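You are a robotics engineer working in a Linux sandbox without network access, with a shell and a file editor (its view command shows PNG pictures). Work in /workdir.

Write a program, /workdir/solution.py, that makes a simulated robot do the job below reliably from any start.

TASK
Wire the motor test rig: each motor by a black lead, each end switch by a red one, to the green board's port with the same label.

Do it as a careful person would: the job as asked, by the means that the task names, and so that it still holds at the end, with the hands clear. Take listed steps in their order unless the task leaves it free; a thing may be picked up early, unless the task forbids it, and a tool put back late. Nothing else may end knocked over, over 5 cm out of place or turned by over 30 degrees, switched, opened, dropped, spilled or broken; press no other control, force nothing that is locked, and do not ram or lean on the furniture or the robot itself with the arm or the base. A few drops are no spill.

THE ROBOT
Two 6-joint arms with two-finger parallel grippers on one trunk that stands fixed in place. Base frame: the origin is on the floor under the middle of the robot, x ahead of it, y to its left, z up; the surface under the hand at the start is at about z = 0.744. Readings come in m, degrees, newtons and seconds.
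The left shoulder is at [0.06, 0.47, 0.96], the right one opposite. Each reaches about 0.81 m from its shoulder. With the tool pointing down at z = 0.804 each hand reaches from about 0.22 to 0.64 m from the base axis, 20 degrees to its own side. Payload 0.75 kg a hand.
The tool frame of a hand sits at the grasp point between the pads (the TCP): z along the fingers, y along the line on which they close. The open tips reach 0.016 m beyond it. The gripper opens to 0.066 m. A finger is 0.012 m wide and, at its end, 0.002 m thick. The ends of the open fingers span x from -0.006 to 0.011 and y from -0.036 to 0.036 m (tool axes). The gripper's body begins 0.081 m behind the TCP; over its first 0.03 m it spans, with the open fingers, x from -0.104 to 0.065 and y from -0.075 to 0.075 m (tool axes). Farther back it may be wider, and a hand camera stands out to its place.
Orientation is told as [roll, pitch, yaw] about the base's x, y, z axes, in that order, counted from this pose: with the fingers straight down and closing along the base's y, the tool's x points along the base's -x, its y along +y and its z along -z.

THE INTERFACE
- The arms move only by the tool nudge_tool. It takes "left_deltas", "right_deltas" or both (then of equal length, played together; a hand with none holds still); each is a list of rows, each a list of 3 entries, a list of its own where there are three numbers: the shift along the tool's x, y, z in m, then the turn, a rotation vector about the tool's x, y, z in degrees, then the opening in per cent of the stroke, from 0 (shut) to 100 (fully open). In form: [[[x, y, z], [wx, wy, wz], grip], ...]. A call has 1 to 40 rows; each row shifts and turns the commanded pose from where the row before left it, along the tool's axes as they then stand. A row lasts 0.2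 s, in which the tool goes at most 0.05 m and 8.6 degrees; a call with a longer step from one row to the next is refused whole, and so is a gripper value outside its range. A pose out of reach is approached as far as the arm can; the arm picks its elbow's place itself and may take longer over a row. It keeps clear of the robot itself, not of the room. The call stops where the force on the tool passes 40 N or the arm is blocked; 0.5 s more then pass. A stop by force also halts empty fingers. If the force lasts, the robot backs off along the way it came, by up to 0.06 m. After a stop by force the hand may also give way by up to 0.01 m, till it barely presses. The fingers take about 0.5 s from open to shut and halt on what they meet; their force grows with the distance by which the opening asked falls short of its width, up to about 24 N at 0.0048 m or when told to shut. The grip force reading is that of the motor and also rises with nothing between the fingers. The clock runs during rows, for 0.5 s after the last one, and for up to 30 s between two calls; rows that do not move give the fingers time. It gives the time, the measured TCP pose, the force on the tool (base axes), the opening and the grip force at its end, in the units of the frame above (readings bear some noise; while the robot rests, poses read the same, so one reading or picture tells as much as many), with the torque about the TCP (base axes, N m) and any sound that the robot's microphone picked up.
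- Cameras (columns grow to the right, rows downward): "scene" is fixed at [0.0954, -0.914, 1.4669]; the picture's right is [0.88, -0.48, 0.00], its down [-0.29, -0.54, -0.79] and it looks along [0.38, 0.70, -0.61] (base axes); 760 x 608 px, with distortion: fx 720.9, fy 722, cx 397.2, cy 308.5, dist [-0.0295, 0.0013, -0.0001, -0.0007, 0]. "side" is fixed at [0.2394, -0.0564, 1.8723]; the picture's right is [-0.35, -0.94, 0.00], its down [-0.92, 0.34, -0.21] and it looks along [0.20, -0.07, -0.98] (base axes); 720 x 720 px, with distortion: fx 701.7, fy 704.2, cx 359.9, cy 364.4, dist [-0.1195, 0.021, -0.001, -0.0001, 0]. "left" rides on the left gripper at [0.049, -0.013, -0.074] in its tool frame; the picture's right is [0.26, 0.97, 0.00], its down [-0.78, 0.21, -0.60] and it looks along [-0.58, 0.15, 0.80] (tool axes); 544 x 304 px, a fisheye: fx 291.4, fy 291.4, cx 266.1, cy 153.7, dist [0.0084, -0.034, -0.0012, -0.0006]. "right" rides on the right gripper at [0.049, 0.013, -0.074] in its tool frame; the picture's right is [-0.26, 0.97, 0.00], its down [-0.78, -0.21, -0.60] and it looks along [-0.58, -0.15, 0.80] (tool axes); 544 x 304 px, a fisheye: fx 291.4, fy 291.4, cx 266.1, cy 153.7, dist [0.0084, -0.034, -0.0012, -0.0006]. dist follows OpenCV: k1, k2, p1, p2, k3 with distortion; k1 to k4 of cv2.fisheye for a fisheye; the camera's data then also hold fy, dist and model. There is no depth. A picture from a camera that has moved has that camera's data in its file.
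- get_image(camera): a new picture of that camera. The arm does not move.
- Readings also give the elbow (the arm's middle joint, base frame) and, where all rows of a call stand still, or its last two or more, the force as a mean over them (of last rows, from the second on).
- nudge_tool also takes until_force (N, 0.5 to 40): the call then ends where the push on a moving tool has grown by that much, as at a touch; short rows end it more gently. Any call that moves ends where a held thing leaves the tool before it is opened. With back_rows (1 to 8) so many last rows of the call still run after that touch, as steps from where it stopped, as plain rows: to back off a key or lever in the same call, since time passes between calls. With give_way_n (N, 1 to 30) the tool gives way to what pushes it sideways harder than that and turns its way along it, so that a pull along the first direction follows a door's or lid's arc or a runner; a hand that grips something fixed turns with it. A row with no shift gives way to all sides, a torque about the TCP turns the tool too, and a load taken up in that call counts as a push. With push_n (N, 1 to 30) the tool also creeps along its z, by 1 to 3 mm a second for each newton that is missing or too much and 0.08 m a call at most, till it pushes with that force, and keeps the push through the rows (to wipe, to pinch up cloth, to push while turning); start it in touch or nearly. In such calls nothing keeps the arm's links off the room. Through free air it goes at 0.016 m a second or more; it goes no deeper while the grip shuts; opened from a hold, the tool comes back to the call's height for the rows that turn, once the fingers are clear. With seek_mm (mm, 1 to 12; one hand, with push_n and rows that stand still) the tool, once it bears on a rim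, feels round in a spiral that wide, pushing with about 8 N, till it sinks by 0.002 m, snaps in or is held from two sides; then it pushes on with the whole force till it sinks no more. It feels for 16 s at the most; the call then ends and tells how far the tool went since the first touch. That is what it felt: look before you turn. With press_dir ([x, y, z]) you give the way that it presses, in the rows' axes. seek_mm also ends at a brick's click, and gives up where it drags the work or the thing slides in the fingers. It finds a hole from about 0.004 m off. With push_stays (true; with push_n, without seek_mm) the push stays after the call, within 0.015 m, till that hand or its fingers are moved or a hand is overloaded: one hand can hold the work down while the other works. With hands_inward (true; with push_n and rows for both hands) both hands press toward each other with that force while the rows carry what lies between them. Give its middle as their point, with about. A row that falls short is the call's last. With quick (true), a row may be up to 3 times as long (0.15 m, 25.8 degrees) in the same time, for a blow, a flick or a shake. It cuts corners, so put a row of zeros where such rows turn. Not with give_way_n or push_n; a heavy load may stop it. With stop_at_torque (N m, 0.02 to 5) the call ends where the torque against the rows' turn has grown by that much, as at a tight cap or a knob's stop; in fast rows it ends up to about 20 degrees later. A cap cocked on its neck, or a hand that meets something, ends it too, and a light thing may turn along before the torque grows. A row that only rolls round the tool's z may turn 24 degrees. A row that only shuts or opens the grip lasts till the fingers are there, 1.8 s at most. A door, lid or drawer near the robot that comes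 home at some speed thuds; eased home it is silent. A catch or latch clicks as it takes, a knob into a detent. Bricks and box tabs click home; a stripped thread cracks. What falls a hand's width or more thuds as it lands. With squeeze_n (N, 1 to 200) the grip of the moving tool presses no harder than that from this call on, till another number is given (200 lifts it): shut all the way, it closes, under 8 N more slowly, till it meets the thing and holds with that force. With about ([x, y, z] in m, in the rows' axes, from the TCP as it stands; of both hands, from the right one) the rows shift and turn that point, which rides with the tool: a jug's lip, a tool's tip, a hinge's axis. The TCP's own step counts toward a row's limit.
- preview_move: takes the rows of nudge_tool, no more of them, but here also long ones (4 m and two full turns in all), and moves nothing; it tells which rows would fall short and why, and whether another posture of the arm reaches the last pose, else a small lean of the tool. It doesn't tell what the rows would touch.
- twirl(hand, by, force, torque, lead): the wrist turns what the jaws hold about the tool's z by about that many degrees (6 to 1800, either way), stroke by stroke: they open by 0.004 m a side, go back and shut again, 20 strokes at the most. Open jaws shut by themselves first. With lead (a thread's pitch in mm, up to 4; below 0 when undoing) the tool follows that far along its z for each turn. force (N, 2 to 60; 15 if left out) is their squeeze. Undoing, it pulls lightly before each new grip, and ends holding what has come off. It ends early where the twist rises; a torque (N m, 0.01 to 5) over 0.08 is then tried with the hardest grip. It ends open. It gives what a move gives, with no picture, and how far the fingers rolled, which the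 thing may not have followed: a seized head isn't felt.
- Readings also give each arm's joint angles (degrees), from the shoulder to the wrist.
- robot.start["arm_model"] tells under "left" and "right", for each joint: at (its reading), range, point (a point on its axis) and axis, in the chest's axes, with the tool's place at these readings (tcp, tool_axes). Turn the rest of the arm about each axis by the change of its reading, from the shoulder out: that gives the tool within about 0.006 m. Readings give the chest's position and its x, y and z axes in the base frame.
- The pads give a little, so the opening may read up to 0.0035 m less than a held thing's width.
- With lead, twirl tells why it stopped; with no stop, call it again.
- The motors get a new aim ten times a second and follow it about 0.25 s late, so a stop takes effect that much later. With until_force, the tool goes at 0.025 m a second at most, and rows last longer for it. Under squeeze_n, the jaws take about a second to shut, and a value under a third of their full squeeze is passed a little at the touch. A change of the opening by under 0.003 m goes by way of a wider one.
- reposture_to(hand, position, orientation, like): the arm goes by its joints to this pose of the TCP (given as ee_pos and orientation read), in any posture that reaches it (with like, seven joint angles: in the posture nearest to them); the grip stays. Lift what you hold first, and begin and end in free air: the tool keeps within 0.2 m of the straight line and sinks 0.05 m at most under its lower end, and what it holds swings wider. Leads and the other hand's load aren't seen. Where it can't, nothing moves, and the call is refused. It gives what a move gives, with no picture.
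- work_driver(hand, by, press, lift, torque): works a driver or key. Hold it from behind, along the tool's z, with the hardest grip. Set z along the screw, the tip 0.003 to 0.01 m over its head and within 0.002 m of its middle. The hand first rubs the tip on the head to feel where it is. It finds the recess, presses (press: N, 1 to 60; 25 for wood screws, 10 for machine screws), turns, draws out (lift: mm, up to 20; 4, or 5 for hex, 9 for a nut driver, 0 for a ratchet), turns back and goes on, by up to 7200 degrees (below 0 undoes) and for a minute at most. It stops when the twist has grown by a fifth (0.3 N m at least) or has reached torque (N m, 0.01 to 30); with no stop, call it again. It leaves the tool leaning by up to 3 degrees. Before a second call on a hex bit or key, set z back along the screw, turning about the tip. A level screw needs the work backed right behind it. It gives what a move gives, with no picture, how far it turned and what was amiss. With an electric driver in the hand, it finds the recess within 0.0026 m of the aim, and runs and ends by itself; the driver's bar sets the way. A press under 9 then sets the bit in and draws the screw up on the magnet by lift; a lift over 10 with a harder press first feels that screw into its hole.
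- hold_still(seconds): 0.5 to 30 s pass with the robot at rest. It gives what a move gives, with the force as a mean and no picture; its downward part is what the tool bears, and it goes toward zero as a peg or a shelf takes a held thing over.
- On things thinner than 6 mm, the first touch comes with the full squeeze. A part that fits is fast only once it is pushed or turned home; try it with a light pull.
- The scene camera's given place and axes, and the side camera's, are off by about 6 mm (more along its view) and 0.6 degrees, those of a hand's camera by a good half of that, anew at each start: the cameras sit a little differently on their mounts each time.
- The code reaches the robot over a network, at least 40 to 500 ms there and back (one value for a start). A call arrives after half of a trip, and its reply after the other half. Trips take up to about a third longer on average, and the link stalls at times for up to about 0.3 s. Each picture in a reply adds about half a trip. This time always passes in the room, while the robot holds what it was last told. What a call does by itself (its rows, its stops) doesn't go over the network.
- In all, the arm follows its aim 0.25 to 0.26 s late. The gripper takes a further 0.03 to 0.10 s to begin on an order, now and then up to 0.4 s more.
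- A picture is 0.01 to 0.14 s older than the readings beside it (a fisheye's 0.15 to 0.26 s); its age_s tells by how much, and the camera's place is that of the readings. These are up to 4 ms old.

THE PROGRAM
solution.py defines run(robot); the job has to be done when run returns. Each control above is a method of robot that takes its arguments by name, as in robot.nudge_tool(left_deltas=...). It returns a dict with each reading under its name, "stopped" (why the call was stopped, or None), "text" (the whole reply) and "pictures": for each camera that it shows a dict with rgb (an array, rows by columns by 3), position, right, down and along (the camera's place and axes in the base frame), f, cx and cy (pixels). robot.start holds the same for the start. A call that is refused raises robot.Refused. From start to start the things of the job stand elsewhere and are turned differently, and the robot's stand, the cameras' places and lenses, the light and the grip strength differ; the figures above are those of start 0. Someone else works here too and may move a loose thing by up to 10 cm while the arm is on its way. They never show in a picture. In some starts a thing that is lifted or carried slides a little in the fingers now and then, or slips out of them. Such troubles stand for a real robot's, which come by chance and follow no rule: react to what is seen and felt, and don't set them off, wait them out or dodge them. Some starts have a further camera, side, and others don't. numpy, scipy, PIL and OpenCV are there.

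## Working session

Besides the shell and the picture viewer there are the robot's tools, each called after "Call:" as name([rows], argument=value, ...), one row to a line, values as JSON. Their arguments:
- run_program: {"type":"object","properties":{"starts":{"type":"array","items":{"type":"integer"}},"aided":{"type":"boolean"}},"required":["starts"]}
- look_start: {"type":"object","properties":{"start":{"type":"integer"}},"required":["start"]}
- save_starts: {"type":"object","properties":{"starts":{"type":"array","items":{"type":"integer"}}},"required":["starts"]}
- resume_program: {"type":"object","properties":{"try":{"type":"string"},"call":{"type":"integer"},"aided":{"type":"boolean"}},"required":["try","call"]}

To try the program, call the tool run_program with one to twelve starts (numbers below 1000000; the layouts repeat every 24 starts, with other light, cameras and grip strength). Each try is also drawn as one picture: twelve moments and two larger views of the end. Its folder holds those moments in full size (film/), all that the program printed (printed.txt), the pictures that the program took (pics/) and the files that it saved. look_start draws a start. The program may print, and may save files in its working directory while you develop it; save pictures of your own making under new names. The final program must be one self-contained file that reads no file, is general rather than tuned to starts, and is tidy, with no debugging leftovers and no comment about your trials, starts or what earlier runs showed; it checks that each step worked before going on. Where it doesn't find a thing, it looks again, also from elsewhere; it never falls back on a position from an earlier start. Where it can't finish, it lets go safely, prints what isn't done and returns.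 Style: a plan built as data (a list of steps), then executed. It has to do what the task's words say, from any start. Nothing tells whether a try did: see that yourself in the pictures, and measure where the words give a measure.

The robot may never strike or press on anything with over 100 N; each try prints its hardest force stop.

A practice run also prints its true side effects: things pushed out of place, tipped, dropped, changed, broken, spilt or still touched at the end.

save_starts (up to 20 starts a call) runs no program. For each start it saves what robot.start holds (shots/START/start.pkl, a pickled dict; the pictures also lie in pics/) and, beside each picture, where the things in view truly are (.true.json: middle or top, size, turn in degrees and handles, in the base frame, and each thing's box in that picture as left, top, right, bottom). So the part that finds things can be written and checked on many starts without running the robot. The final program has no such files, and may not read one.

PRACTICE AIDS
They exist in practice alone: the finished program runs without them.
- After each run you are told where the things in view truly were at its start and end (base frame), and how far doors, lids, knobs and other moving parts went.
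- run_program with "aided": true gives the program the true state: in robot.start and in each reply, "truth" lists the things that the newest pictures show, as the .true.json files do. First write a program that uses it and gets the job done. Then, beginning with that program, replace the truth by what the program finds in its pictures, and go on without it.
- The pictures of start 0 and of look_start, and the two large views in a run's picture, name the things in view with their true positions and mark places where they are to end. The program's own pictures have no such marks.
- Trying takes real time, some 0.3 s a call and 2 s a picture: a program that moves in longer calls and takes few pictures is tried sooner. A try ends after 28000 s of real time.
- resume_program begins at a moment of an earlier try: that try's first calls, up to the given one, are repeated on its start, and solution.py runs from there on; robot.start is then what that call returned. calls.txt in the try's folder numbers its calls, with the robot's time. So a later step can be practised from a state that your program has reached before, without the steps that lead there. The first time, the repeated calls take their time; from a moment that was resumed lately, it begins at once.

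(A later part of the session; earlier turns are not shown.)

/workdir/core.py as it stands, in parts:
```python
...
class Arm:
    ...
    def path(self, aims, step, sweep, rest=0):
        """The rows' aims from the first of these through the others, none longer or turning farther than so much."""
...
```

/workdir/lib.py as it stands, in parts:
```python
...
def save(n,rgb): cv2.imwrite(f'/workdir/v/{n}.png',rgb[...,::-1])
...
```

```bash
cd /workdir; cmp solution.py core.py && echo same; wc -l solution.py; for s in 124 142; do echo == $s; cat runs/033_start$s/printed.txt; ls runs/033_start$s; wc -l runs/033_start$s/calls.txt; done
```

```text
same
2235 solution.py
== 124
Another go is needed: the fingers don't hold the plug by its sides
Another go is needed: the fingers hold no plug
Another go is needed: the fingers don't hold the plug by its sides
Another go is needed: the fingers hold no plug
Another go is needed: the fingers don't hold the plug by its sides
Another go is needed: the fingers hold no plug
Stopping: too many goes have failed
Not done: no plug is in the board's port 60 mm right of the rig's middle
calls.txt
film
film.png
pics
printed.txt
solution.py
1842 runs/033_start124/calls.txt
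== 142
Another go is needed: the port is out of the arm's reach
Another go is needed: the fingers hold no plug
Another go is needed: the arm falls short
Another go is needed: the plug isn't where it was seen
Stopping: too many goes have failed
Not done: no plug is in the board's port 60 mm left of the rig's middle, the board's port 60 mm right of the rig's middle, the motor's port 285 mm right of the rig's middle
calls.txt
film
film.png
pics
printed.txt
solution.py
1855 runs/033_start142/calls.txt
```

View /workdir/runs/033_start124/film.png

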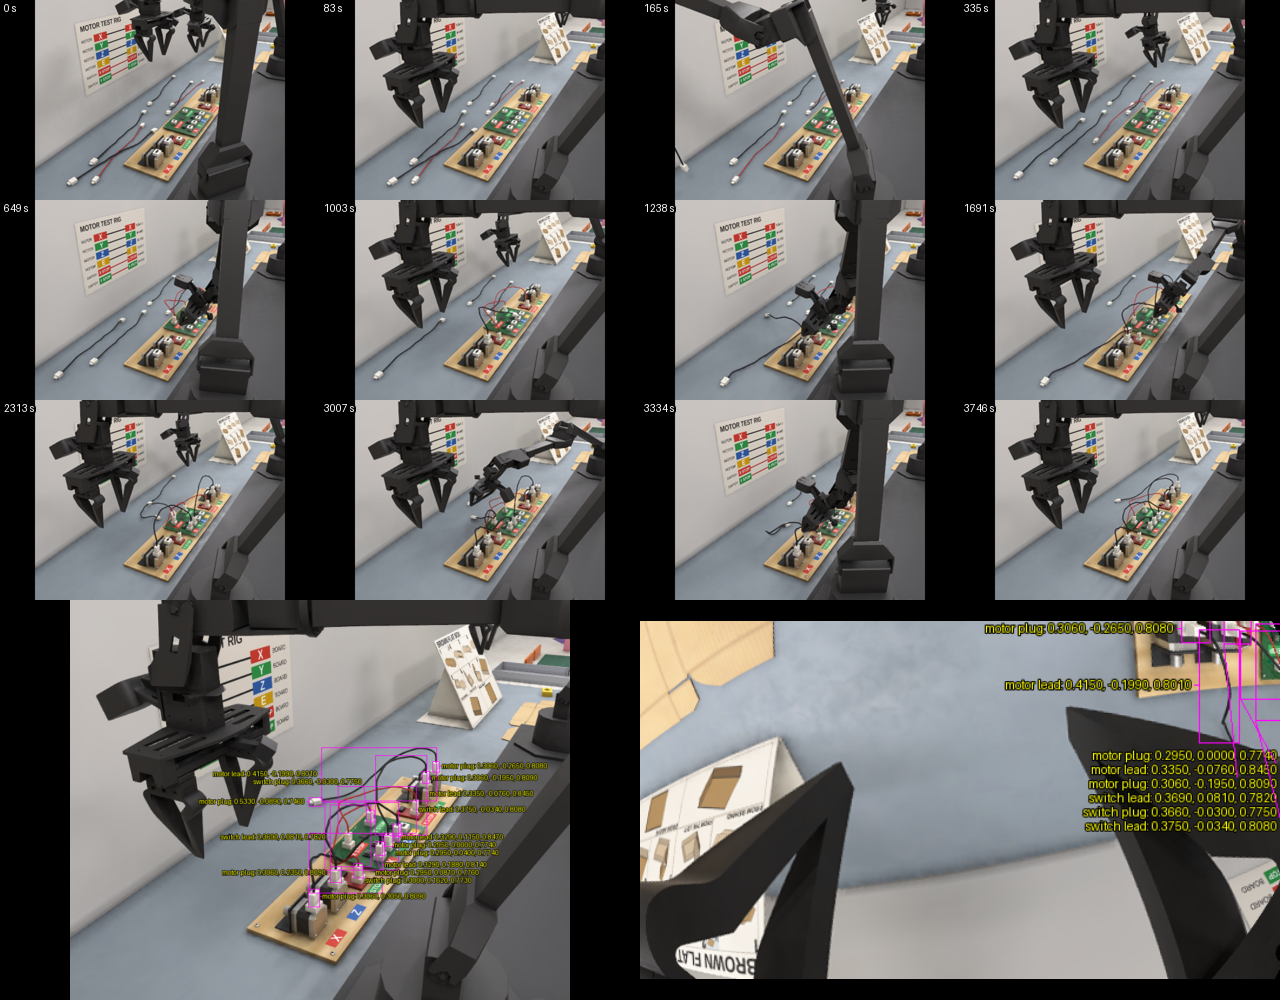

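View /workdir/runs/033_start142/film.png

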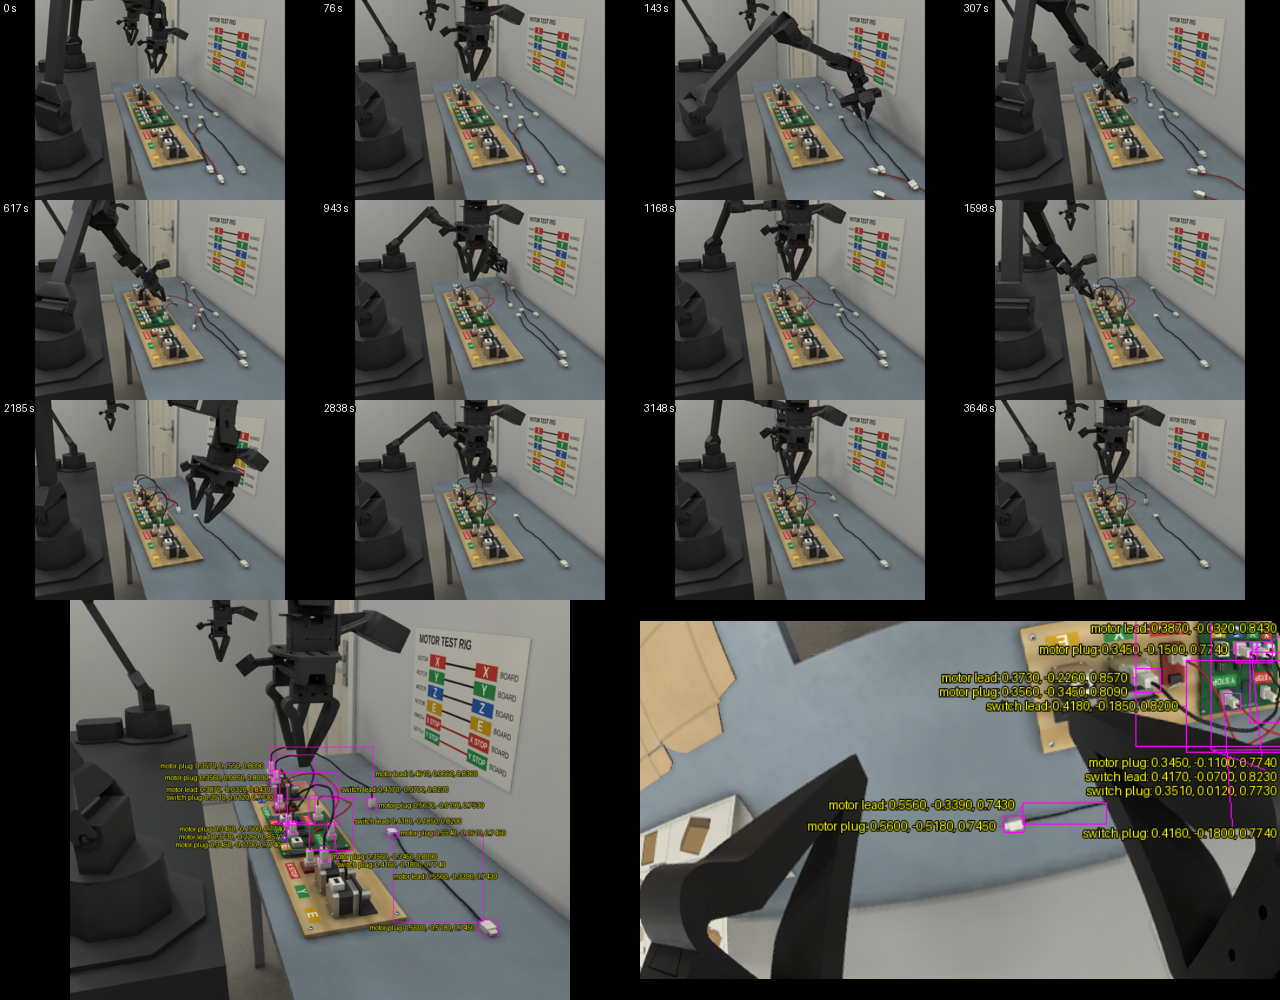

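```bash
cd /workdir; cmp solution.py runs/033_start140/solution.py && echo "identical to the tried program"; python3 -m py_compile solution.py && echo compiles; grep -nE "^import|^from" solution.py; echo ---; grep -nE "open\(|pickle|imwrite|imread|\.save\(|np\.load|truth|debug|TODO|XXX|trial|start [0-9]|run [0-9]" solution.py; echo ---; grep -n "print(" solution.py; echo ---; sed -n 1,30p solution.py; echo ...; tail -120 solution.py; python3 -m pyflakes solution.py 2>/dev/null | head; for s in 121 125 126 128 131 132 134 136 138 140; do echo == $s; cat runs/033_start$s/printed.txt; tail -1 runs/033_start$s/calls.txt | cut -c1-120; done
```

```text
identical to the tried program
compiles
10:import collections
11:import contextlib
12:import functools
13:import itertools
14:import math
16:import cv2
17:import numpy as np
18:from scipy.spatial import cKDTree
19:from scipy.spatial.transform import Rotation
---
---
2174:                print("Another go is needed:", trouble)
2232:        print("Stopping:", trouble)
2235:    print("Not done: no plug is in " + ", ".join(map(port_name, missing)) if missing else "All six leads are wired.")
---
"""Wires the motor test rig: each motor by a black lead, each end switch by a red one, to its port on the board.

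The hands' cameras find the rig, its labels and the loose leads, and the rig in their pictures shows where the soft
arms truly are. The ports face up while the plugs lie flat, so each plug is taken by its sides, swung upright between
the eased fingers against an edge behind its port, and pushed in till it snaps. A lead that lies under another, or out
of reach, is first laid elsewhere. The plan (PREPARATION and wiring_plan) stands at the end of this file.

Lengths are in metres and angles in degrees, unless said otherwise.
"""
import collections
import contextlib
import functools
import itertools
import math

import cv2
import numpy as np
from scipy.spatial import cKDTree
from scipy.spatial.transform import Rotation

UP = np.array([0.0, 0.0, 1.0])
TABLE_Z = 0.74
DOWN = np.diag([-1.0, 1.0, -1.0])  # the tool's axes with the fingers straight down


# ---------------------------------------------------------------- geometry
def unit(v):
    v = np.asarray(v, float)
    return v / (np.sqrt((v * v).sum(-1, keepdims=True)) + 1e-12)

...

    def put_away(self, port, spared=None):
        """Frees the hand of a plug that hasn't gone into a port."""
        if self.hold is None:
            return
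        self.shunned.append(self.hold.plug.middle)
        if self.hold.arm.opening < 0.007:
            self.let_go(0.036, UP)
        elif self.hold.plug.tether is None:
            self.tally["laid", port] += spared is None
            self.lay_out(port, spared)
        else:
            self.swing_round(port)

    # ---- the steps of the plan
    def carry(self, survey, plug, port, side, grasp, spared=None):
        """Takes a plug and plugs it into the port if the grasp allows; else lays it where it serves better."""
        self.bystanders = [other.middle for other in survey.plugs if other.tether is None and other not in plug.ends]
        try:
            if self.pick(plug, side, grasp):
                self.plug_in(port)
        except Trouble:
            self.shunned += [] if self.hold else [plug.middle]
            raise
        finally:
            self.put_away(port, spared)

    def advance(self, port):
        """One go at filling a port."""
        survey, tether = self.survey(port), self.partner[port]
        if tether not in self.filled:
            return self.carry(survey, *self.choose(survey, port))
        plug, grasp = survey.hanging_on(tether), None
        self.tally["tries", port] += 1
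        if plug and self.tally["tries", port] <= 5:
            cost, side, grasp = self.straight_way(plug, port)
            bearable = 5 + 2 * self.tally["tries", port] + 3 * plug.shape.on_edge
            if cost > bearable:
                effort, other_side, other_grasp = self.moving_way(plug, port)
                _, side, grasp = cheapest([(cost, side, grasp), (effort + bearable, other_side, other_grasp)])
        if grasp:
            return self.carry(survey, plug, port, side, grasp)
        self.tally["tries", port] = 0
        try:
            self.draw_out(tether, plug)
        finally:
            self.put_away(tether)

    def fill(self, *ports):
        """Goes on till these ports have their plugs, and so have all that were filled before."""
        self.wanted += ports
        while not self.filled.issuperset(self.wanted):
            if self.goes_left == 0 or any(arm.reply["t"] > MOST_SECONDS for arm in self.arms.values()):
                raise Trouble("too many goes have failed")
            self.goes_left -= 1
            try:
                self.advance(next(port for port in self.wanted if port not in self.filled))
            except (Trouble, self.robot.Refused, ValueError, LookupError) as trouble:
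                print("Another go is needed:", trouble)
            if any("pop" in arm.heard for arm in self.arms.values()):
                self.check_ports()

    def verify(self):
        """Looks at all ports, and fills those again that have lost their plug."""
        self.check_ports()
        while not self.filled.issuperset(self.wanted):
            self.fill()
            self.check_ports()

    def clear_hands(self):
        """Takes both hands up and to the sides."""
        for arm in self.arms.values():
            self.park(arm)

    def give_up(self):
        """Lays down what is held and takes the hands out of the way, as far as that still works."""
        with contextlib.suppress(Trouble, self.robot.Refused):
            if self.hold:
                self.lay_down(self.hold.taken)
        with contextlib.suppress(Trouble, self.robot.Refused):
            if self.room:
                self.clear_hands()

    def execute(self, plan):
        for step, *arguments in plan:
            getattr(self, step)(*arguments)


def port_name(port):
    y = PORTS[port, 1]
    kind = "board's" if port < len(BOARD_PORTS) else "motor's" if WIDE[port] else "switch's"
    return "the %s port %.0f mm %s of the rig's middle" % (kind, 1000 * abs(y), "left" if y > 0 else "right")


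PREPARATION = [("find_rig",), ("calibrate", "left"), ("calibrate", "right"), ("read_labels",)]


def wiring_plan(links):
    """The steps that wire these pairs of a part's port and the board's port.

    The red leads come first, as the black ones will stand in front of their ports; both begin at the board,
    so that neither has to pass the other. The black leads follow from the middle outwards, each from its motor."""
    red = [link for link in links if not WIDE[link[0]]]
    black = sorted((link for link in links if WIDE[link[0]]), key=lambda link: abs(PORTS[link[0], 1]))
    ports = [board for _, board in red] + [switch for switch, _ in red[::-1]]
    ports += [port for link in black for port in link]
    return [("fill", port) for port in ports] + [("verify",), ("clear_hands",)]


def run(robot):
    """Wires the rig, and prints what isn't done if it can't finish."""
    job = Job(robot)
    try:
        job.execute(PREPARATION)
        job.execute(wiring_plan(job.links))
    except Exception as trouble:
        print("Stopping:", trouble)
        job.give_up()
    missing = [port for port in range(len(PORTS)) if port not in job.filled]
    print("Not done: no plug is in " + ", ".join(map(port_name, missing)) if missing else "All six leads are wired.")
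== 121
Another go is needed: the fingers hold no plug
Another go is needed: the fingers hold no plug
Another go is needed: the fingers hold no plug
All six leads are wired.
981 1810.0 s nudge_tool
== 125
All six leads are wired.
858 1546.6 s nudge_tool
== 126
Another go is needed: the plug sits badly in the fingers
All six leads are wired.
868 1487.6 s nudge_tool
== 128
All six leads are wired.
879 1765.3 s nudge_tool
== 131
All six leads are wired.
852 1398.4 s nudge_tool
== 132
Another go is needed: the fingers hold no plug
All six leads are wired.
1131 2075.8 s nudge_tool
== 134
All six leads are wired.
886 1442.5 s nudge_tool
== 136
Another go is needed: the fingers hold no plug
All six leads are wired.
867 1555.1 s nudge_tool
== 138
Another go is needed: the fingers hold no plug
Another go is needed: the fingers hold no plug
Another go is needed: the plug can't be set upright
All six leads are wired.
1184 2381.7 s nudge_tool
== 140
All six leads are wired.
891 1694.0 s nudge_tool
```

```bash
cd /workdir; ls runs/033_start140/film; head -5 runs/033_start140/calls.txt | cut -c1-300; for s in 121 124 125 126 128 131 132 134 136 138 140 142; do echo -n "$s: "; grep -ciE "left the|slip|thud" runs/033_start$s/calls.txt; done; ls runs/033_start140/pics | tail -12
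```

```text
00_0s.png
01_61s.png
02_105s.png
03_185s.png
04_264s.png
05_410s.png
06_562s.png
07_815s.png
08_954s.png
09_1178s.png
10_1386s.png
11_1694s.png
1 1.6 s reposture_to
2 5.4 s nudge_tool
3 6.3 s reposture_to
4 11.5 s nudge_tool
5 16.1 s nudge_tool
121: 0
124: 0
125: 0
126: 0
128: 0
131: 0
132: 0
134: 0
136: 0
138: 0
140: 0
142: 0
940_left.json
940_left.png
942_left.json
942_left.png
944_left.json
944_left.png
947_right.json
947_right.png
949_right.json
949_right.png
951_right.json
951_right.png
```

```bash
cd /workdir; grep -n "def read_labels" -A42 solution.py; grep -n "^PORTS\|^BOARD_PORTS\|^PART_PORTS\|^WIDE\|^LABEL" -A3 solution.py; sed -n 1,60p t35.py; ls runs/033_start140/pics | head -40 | tr '\n' ' '; python3 -c "
from PIL import Image
print(Image.open('runs/033_start140/film/11_1694s.png').size)"
```

```text
1558:    def read_labels(self):
1559-        """Finds which port of the board belongs to which motor and switch."""
1560-        views = []
1561-        for ys in ((-0.18, 0.18), (-0.27, -0.06, 0.06, 0.27)):
1562-            views += self.pictures(ys, x=-0.06)
1563-            self.links = match_labels(views, self.rig)
1564-            if self.links:
1565-                self.partner = {a: b for link in self.links for a, b in (link, link[::-1])}
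1566-                return
1567-        raise Trouble("the labels aren't made out")
1568-
1569-    def survey(self, port):
1570-        """Looks over the table, from more places where plugs are missing, above all the one for this port."""
1571-        tethers = {other: -self.towards(other) for other in self.filled if self.partner[other] not in self.filled}
1572-        views = []
1573-        for count, x, z in ((8, 0.0, 0.24), (7, 0.06, 0.21), (5, -0.08, 0.24)):
1574-            views += self.pictures((np.arange(count) - (count - 1) / 2) * 0.135, x, z)
1575-            self.wall = find_wall(views[:8], self.rig)
1576-            survey = Survey(views, self.rig, self.wall, self.filled)
1577-            for wide in (False, True):
1578-                survey.pair(wide, {other: way for other, way in tethers.items() if WIDE[other] == wide},
1579-                            self.bystanders)
1580-            self.room = Room(self.calibration, self.wall, self.filled, self.arches, survey.plugs)
1581-            if self.partner[port] in tethers:
1582-                if survey.hanging_on(self.partner[port]):
1583-                    break
1584-            elif count < 8 or len(survey.plugs) + len(self.filled) >= len(PORTS):
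1585-                break
1586-        return survey
1587-
1588-    def freshness(self, plug):
1589-        """Counts up for the leads that the hands have laid; 0 for any other."""
1590-        return max((i + 1 for i, lane in enumerate(self.laid) if gaps_between(plug.lead, lane).mean() < 0.02),
1591-                   default=0)
1592-
1593-    def overlap(self, survey, plug, other):
1594-        """How surely the other lead lies on this one, from -1 to 1; 0 where they don't meet."""
1595-        signs = [sign * (-0.7 if survey.covered(end) else 0.7) for sign, a, b in ((1, plug, other), (-1, other, plug))
1596-                 for end in b.ends if end.meets(a.sure_lead)]
1597-        points = crossings(plug.sure_lead, other.sure_lead)
1598-        later = np.sign(self.freshness(other) - self.freshness(plug))
1599-        for point in points:
1600-            view = next((view for spot, view in survey.close_views if np.linalg.norm(spot - point) < 0.02), None)
244:BOARD_PORTS = [(-0.030, y, 0.0276) for y in (0.06, 0.02, -0.02, -0.06)] + [(0.0411, y, 0.0276) for y in (0.05, -0.05)]
245:PART_PORTS = ([(-0.0191, y, 0.0618) for y in (0.285, 0.215, -0.215, -0.285)]
246-              + [(-0.025, y, 0.0258) for y in (0.142, -0.142)])
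247:PORTS = np.array(BOARD_PORTS + PART_PORTS)
248:WIDE = np.array([1, 1, 1, 1, 0, 0] * 2, bool)  # the motors' ports and theirs on the board, for the black leads
249-# From a port's mouth to the edge against which a held plug is set upright: the port's own, or the heat sink's.
250-BACKS = np.array([(0.0305, 0, -0.0022)] * 4 + [(0.0095, 0, 0)] * 8)
251-# The label beside each port: middle x, middle y, z, size x, size y.
252:LABELS = np.array([(-0.053, y, BOARD_Z, 0.018, 0.030) for _, y, _ in BOARD_PORTS[:4]]
253-                  + [(0.0192, y, BOARD_Z, 0.018, 0.056) for _, y, _ in BOARD_PORTS[4:]]
254-                  + [(-0.057, y, PLANK_Z, 0.018, 0.04 if abs(y) > 0.2 else 0.06) for _, y, _ in PART_PORTS])
255:LABEL_COLOURS = "red green blue yellow red green red blue green yellow green red".split()
256-# Boxes standing on the table: middle x, middle y, top z, size x, size y.
257-SOLIDS = np.array([(0, 0, PLANK_Z, 0.159, 0.659), (0, 0, BOARD_Z, 0.135, 0.19)]
258-                  + [(*p, 0.019, 0.022 if wide else 0.019) for p, wide in zip(PORTS, WIDE)]
import sys,off,dev,core,t13,glob,time,numpy as np
from core import *
from dev import fmt
for a in sys.argv[1:]:
    d,sn,w=a.split(':'); job,views=off.restore('runs/'+d,int(sn)); S=off.survey(job,views); rec=t13.fake(job); job.hold=None
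    port=next(p for p in job.wanted if p not in job.filled); job.survey=lambda p:S; t13.W[0]=float(w)/1000; out=[]; t=time.time()
    lg=job.let_go
    def let_go(*x): out.append(('let go',job.rig.inv(job.hold.arm.pose(PINCH))*1000,round(bearing(job.hold.nose(job.hold.arm.pose))))); lg(*x)
    job.let_go=let_go; pk=job.pick
    def pick(*x): out.append(fmt(x)); return pk(*x)
    job.pick=pick
    try: job.advance(port); e=''
    except Trouble as t_: e=t_
    print(a,port,out,sorted(job.filled),e,f'{time.time()-t:.0f}s')
000_left.json 000_left.png 000_right.json 000_right.png 000_scene.json 000_scene.png 000_side.json 000_side.png 008_left.json 008_left.png 011_left.json 011_left.png 014_left.json 014_left.png 019_right.json 019_right.png 021_right.json 021_right.png 024_right.json 024_right.png 026_right.json 026_right.png 030_left.json 030_left.png 033_left.json 033_left.png 035_left.json 035_left.png 038_left.json 038_left.png 040_left.json 040_left.png 045_right.json 045_right.png 047_right.json 047_right.png 050_right.json 050_right.png 052_right.json 052_right.png (640, 400)
```

View /workdir/runs/033_start140/film.png

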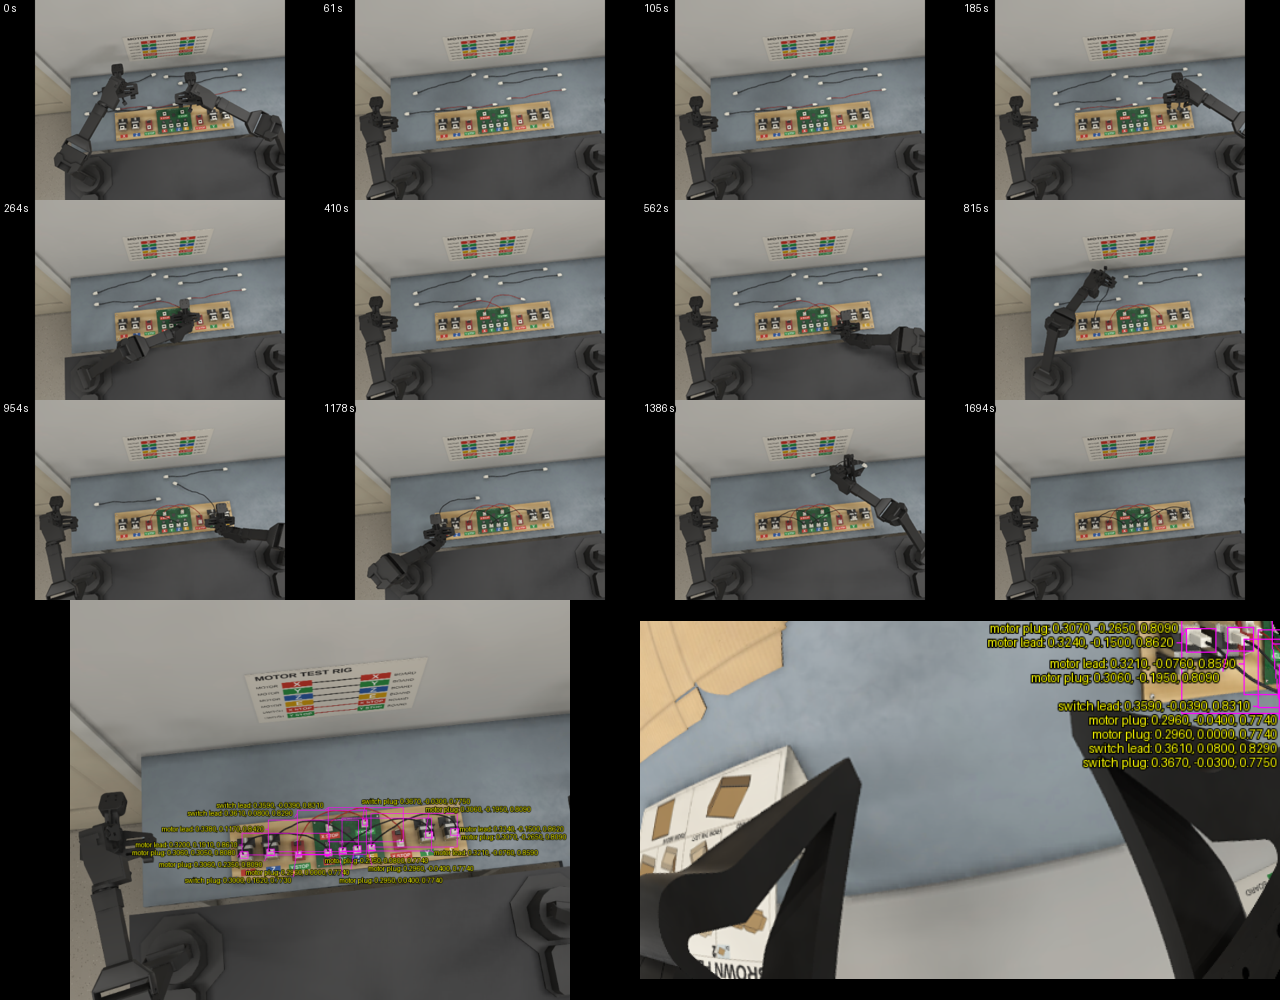

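```bash
cd /workdir; cat > t40.py <<'E'
import glob,os
from PIL import Image,ImageDraw
starts=[121,125,126,128,131,132,134,136,138,140]
for k,group in enumerate((starts[:4],starts[4:7],starts[7:])):
    M=Image.new('RGB',(1980,369*len(group)))
    for r,s in enumerate(group):
        fs=sorted([f for f in glob.glob(f'runs/033_start{s}/pics/*.png') if 'left' in f or 'right' in f],key=lambda f:int(os.path.basename(f).split('_')[0]))[-6:]
        print(s,[os.path.basename(f) for f in fs])
        for c,i in enumerate((1,2,4)):
            im=Image.open(fs[i]).convert('RGB').rotate(180).resize((660,369),Image.LANCZOS)
            ImageDraw.Draw(im).text((5,5),f'{s} {os.path.basename(fs[i])}',fill=(255,255,0))
            M.paste(im,(660*c,369*r))
    M.save(f'/tmp/endcheck{k}.png')
E
python3 t40.py
```

```text
121 ['1029_right.png', '1031_right.png', '1033_right.png', '1035_right.png', '1037_right.png', '1041_left.png']
125 ['906_right.png', '908_right.png', '910_right.png', '912_right.png', '914_right.png', '917_left.png']
126 ['916_right.png', '918_right.png', '920_right.png', '922_right.png', '924_right.png', '927_left.png']
128 ['930_left.png', '933_left.png', '935_left.png', '938_right.png', '940_right.png', '942_right.png']
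131 ['898_left.png', '900_left.png', '902_left.png', '905_right.png', '907_right.png', '909_right.png']
132 ['1183_right.png', '1185_right.png', '1187_right.png', '1189_right.png', '1191_right.png', '1195_left.png']
134 ['933_left.png', '935_left.png', '938_right.png', '940_right.png', '942_right.png', '944_right.png']
136 ['915_right.png', '917_right.png', '919_right.png', '921_right.png', '923_right.png', '926_left.png']
138 ['1241_right.png', '1243_right.png', '1245_right.png', '1247_right.png', '1249_right.png', '1252_left.png']
140 ['940_left.png', '942_left.png', '944_left.png', '947_right.png', '949_right.png', '951_right.png']
```

View /tmp/endcheck0.png

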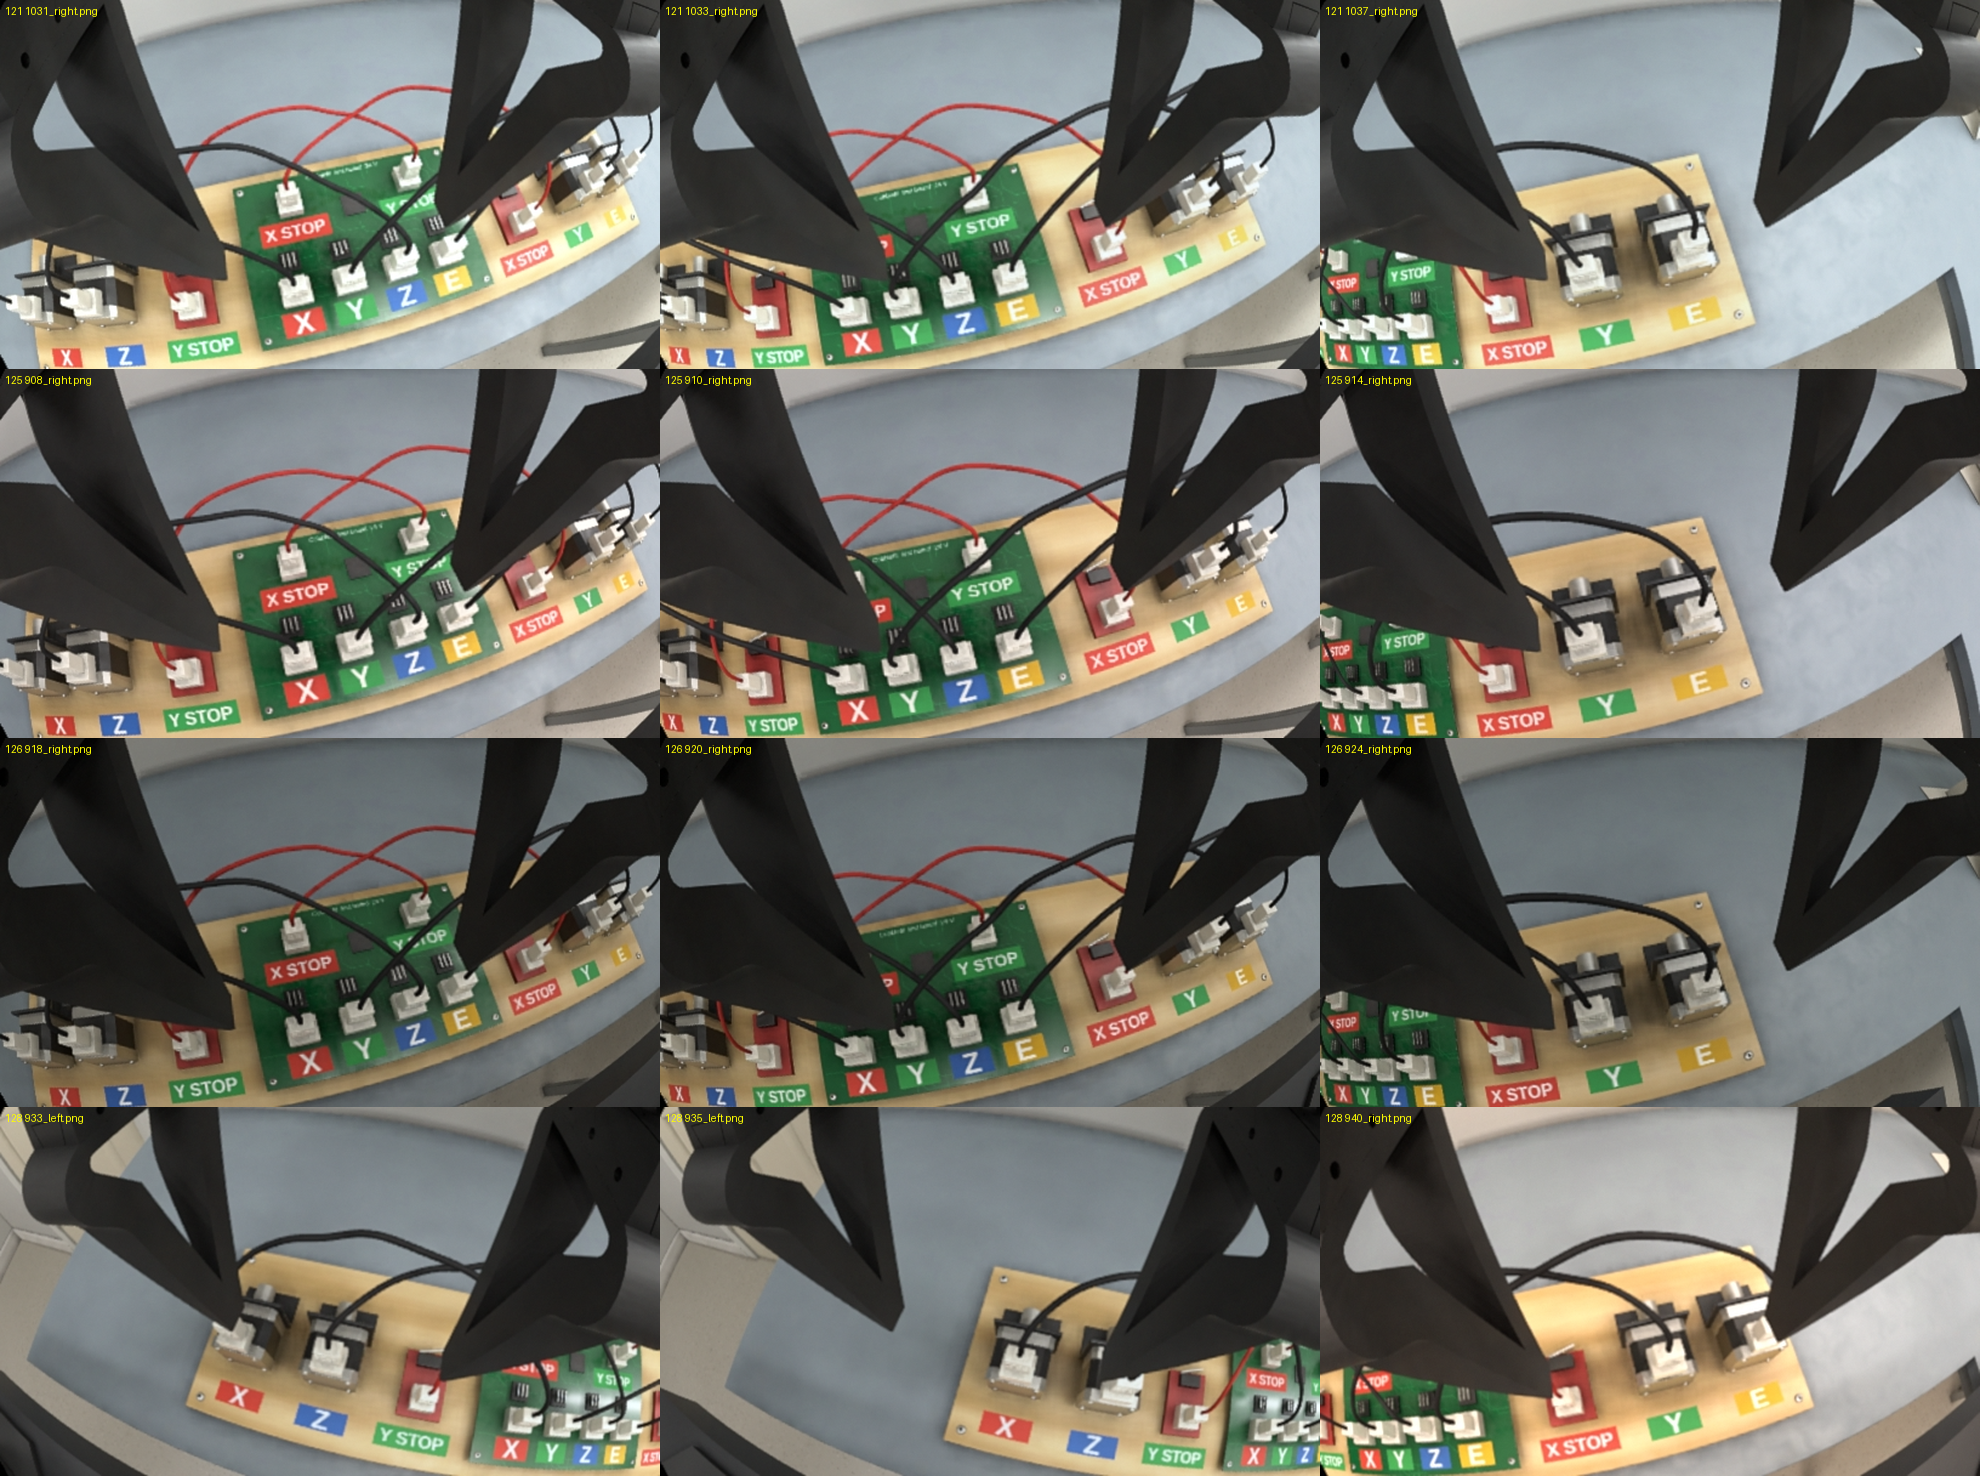

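View /tmp/endcheck1.png

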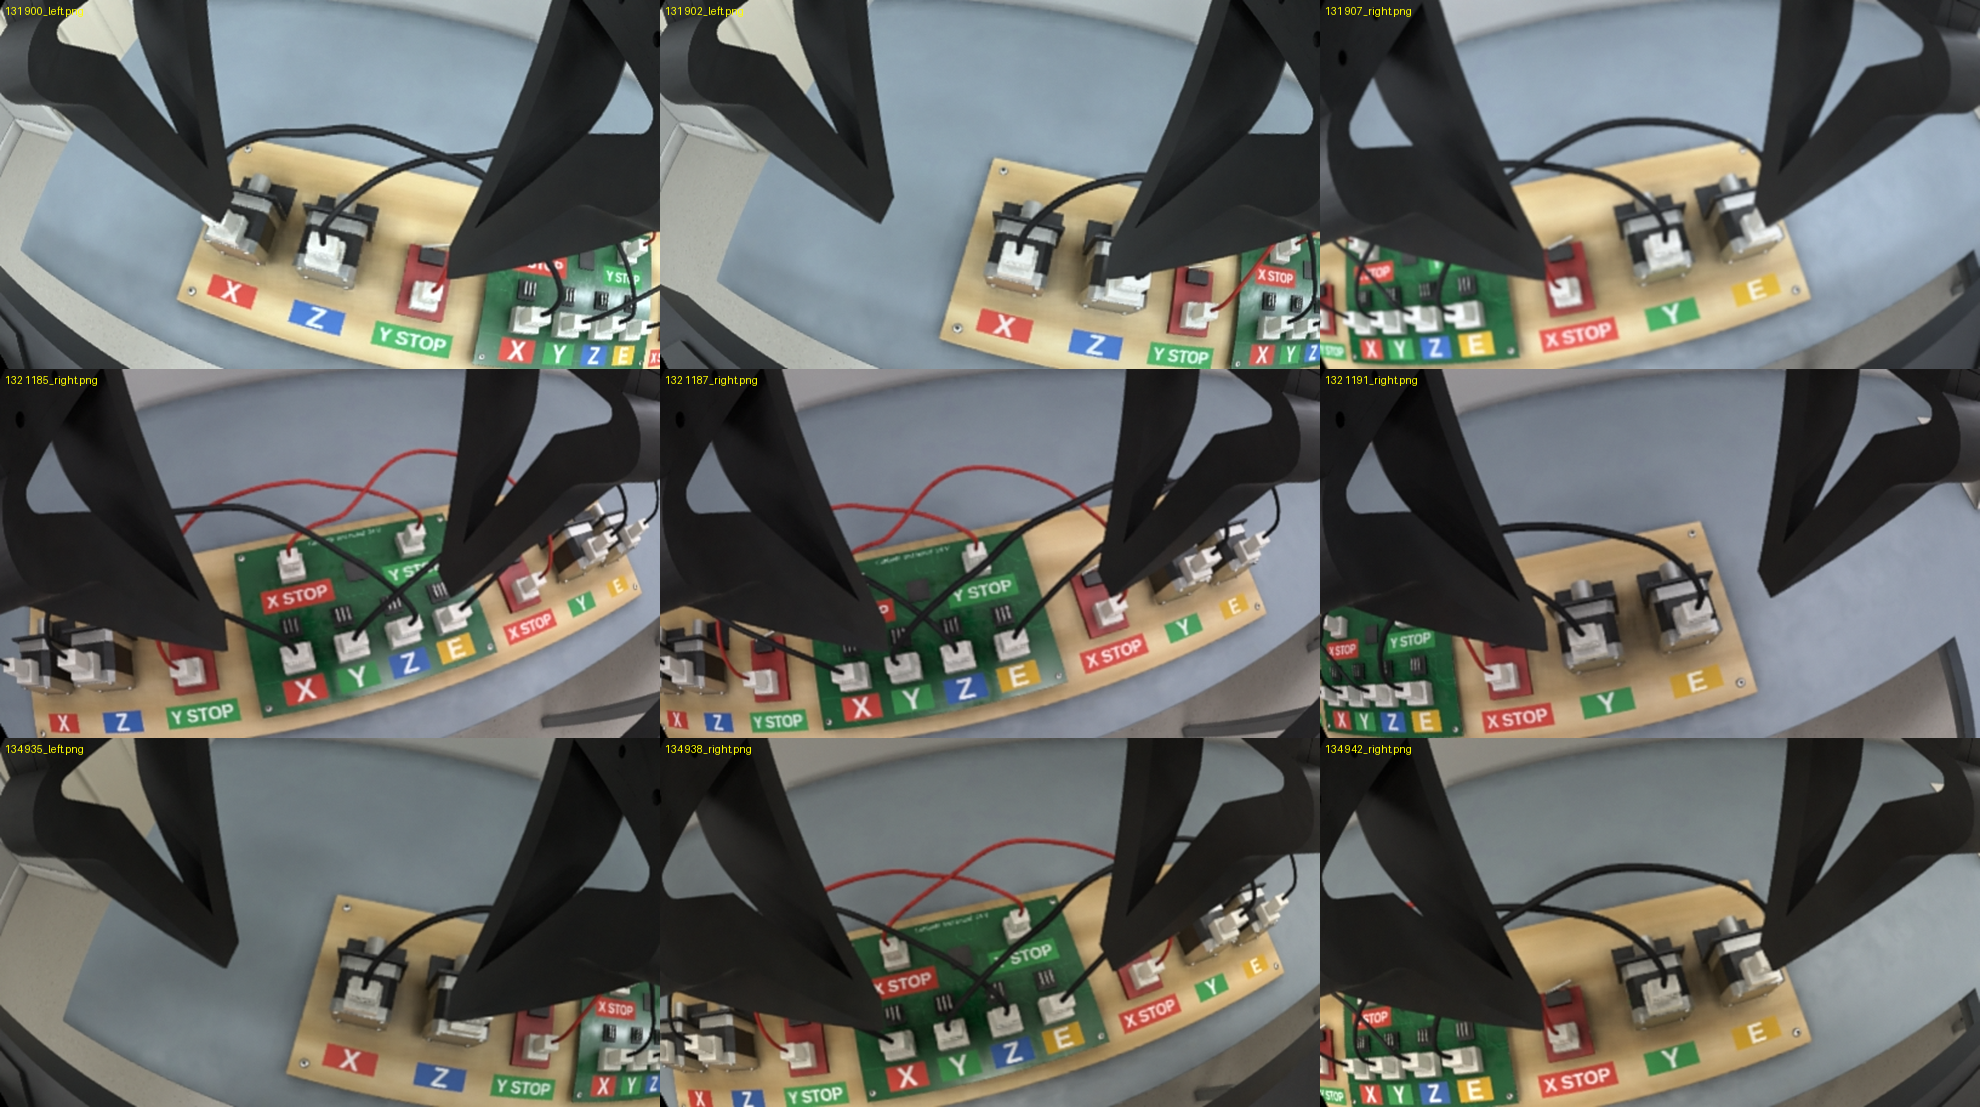

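View /tmp/endcheck2.png

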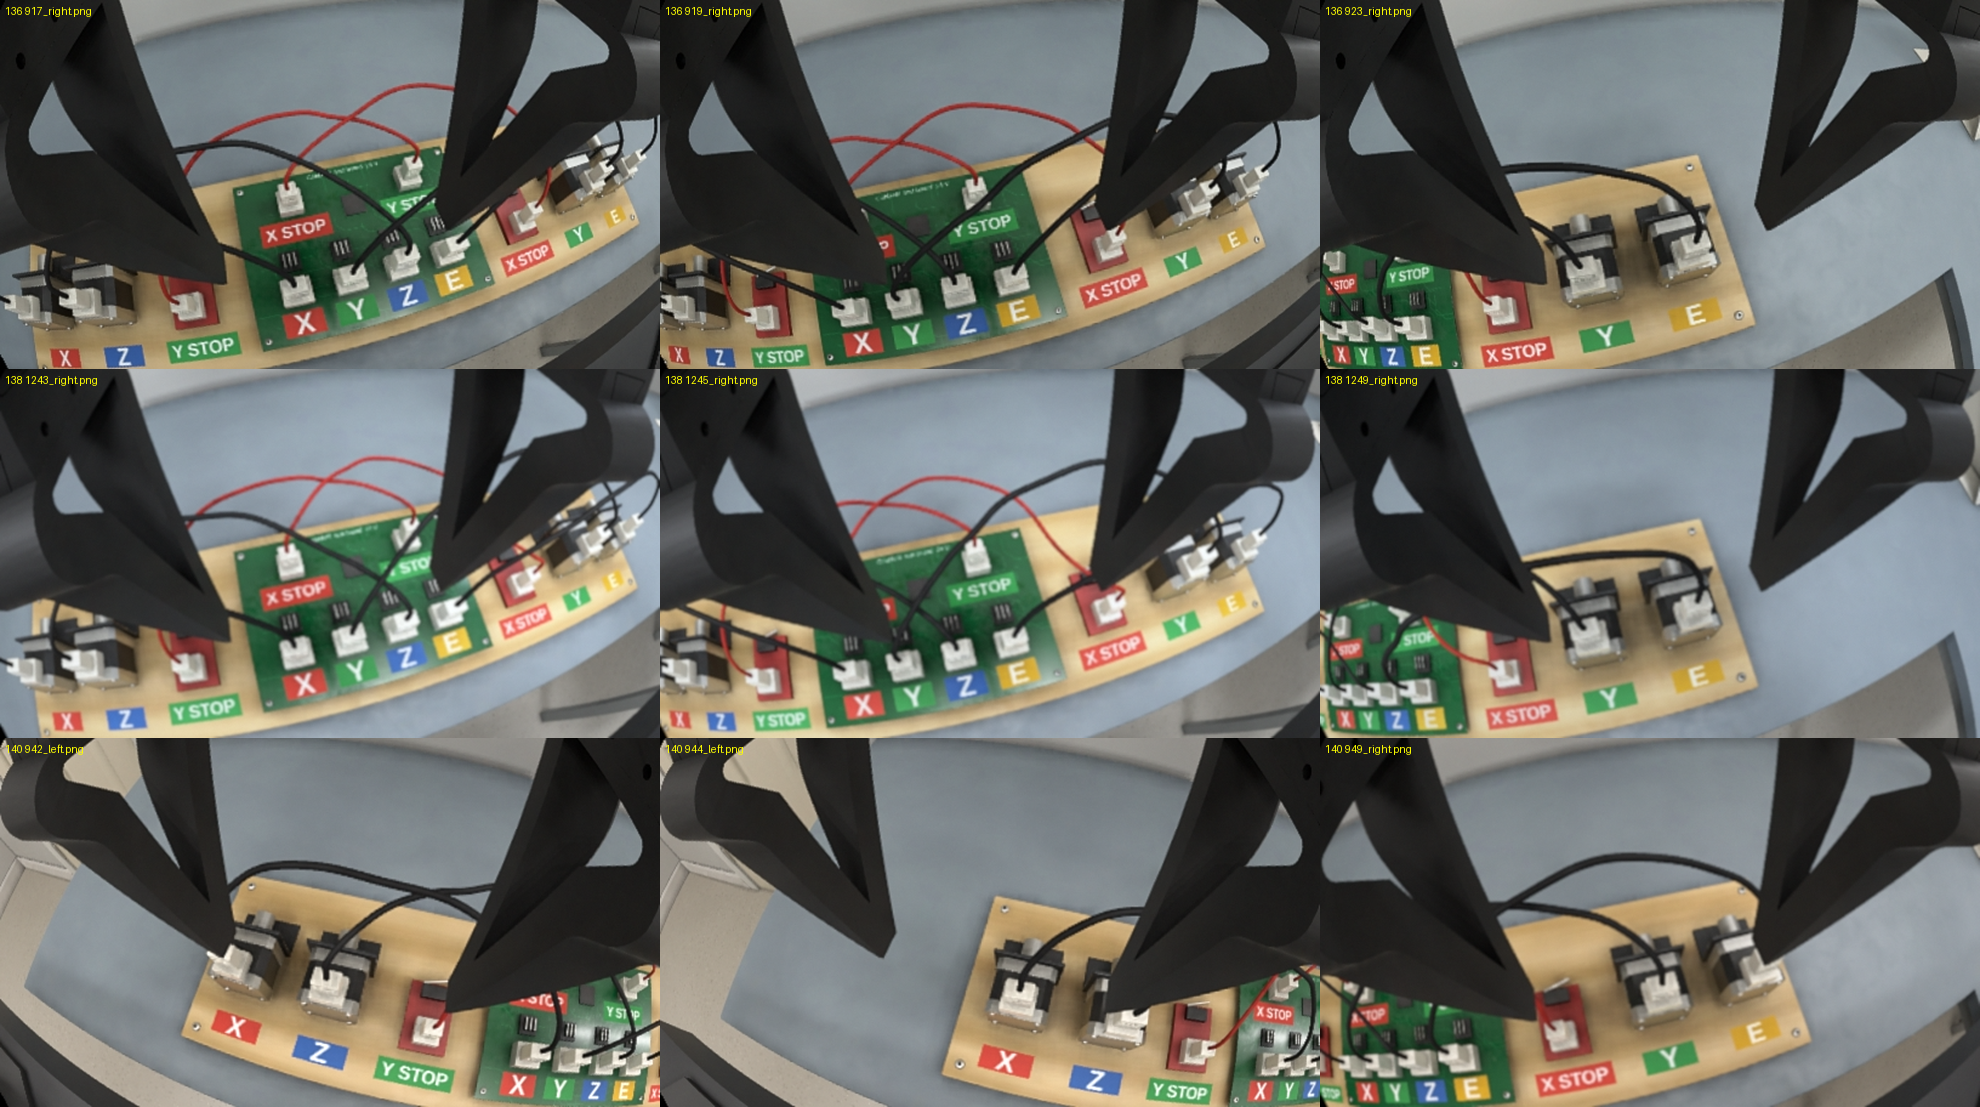

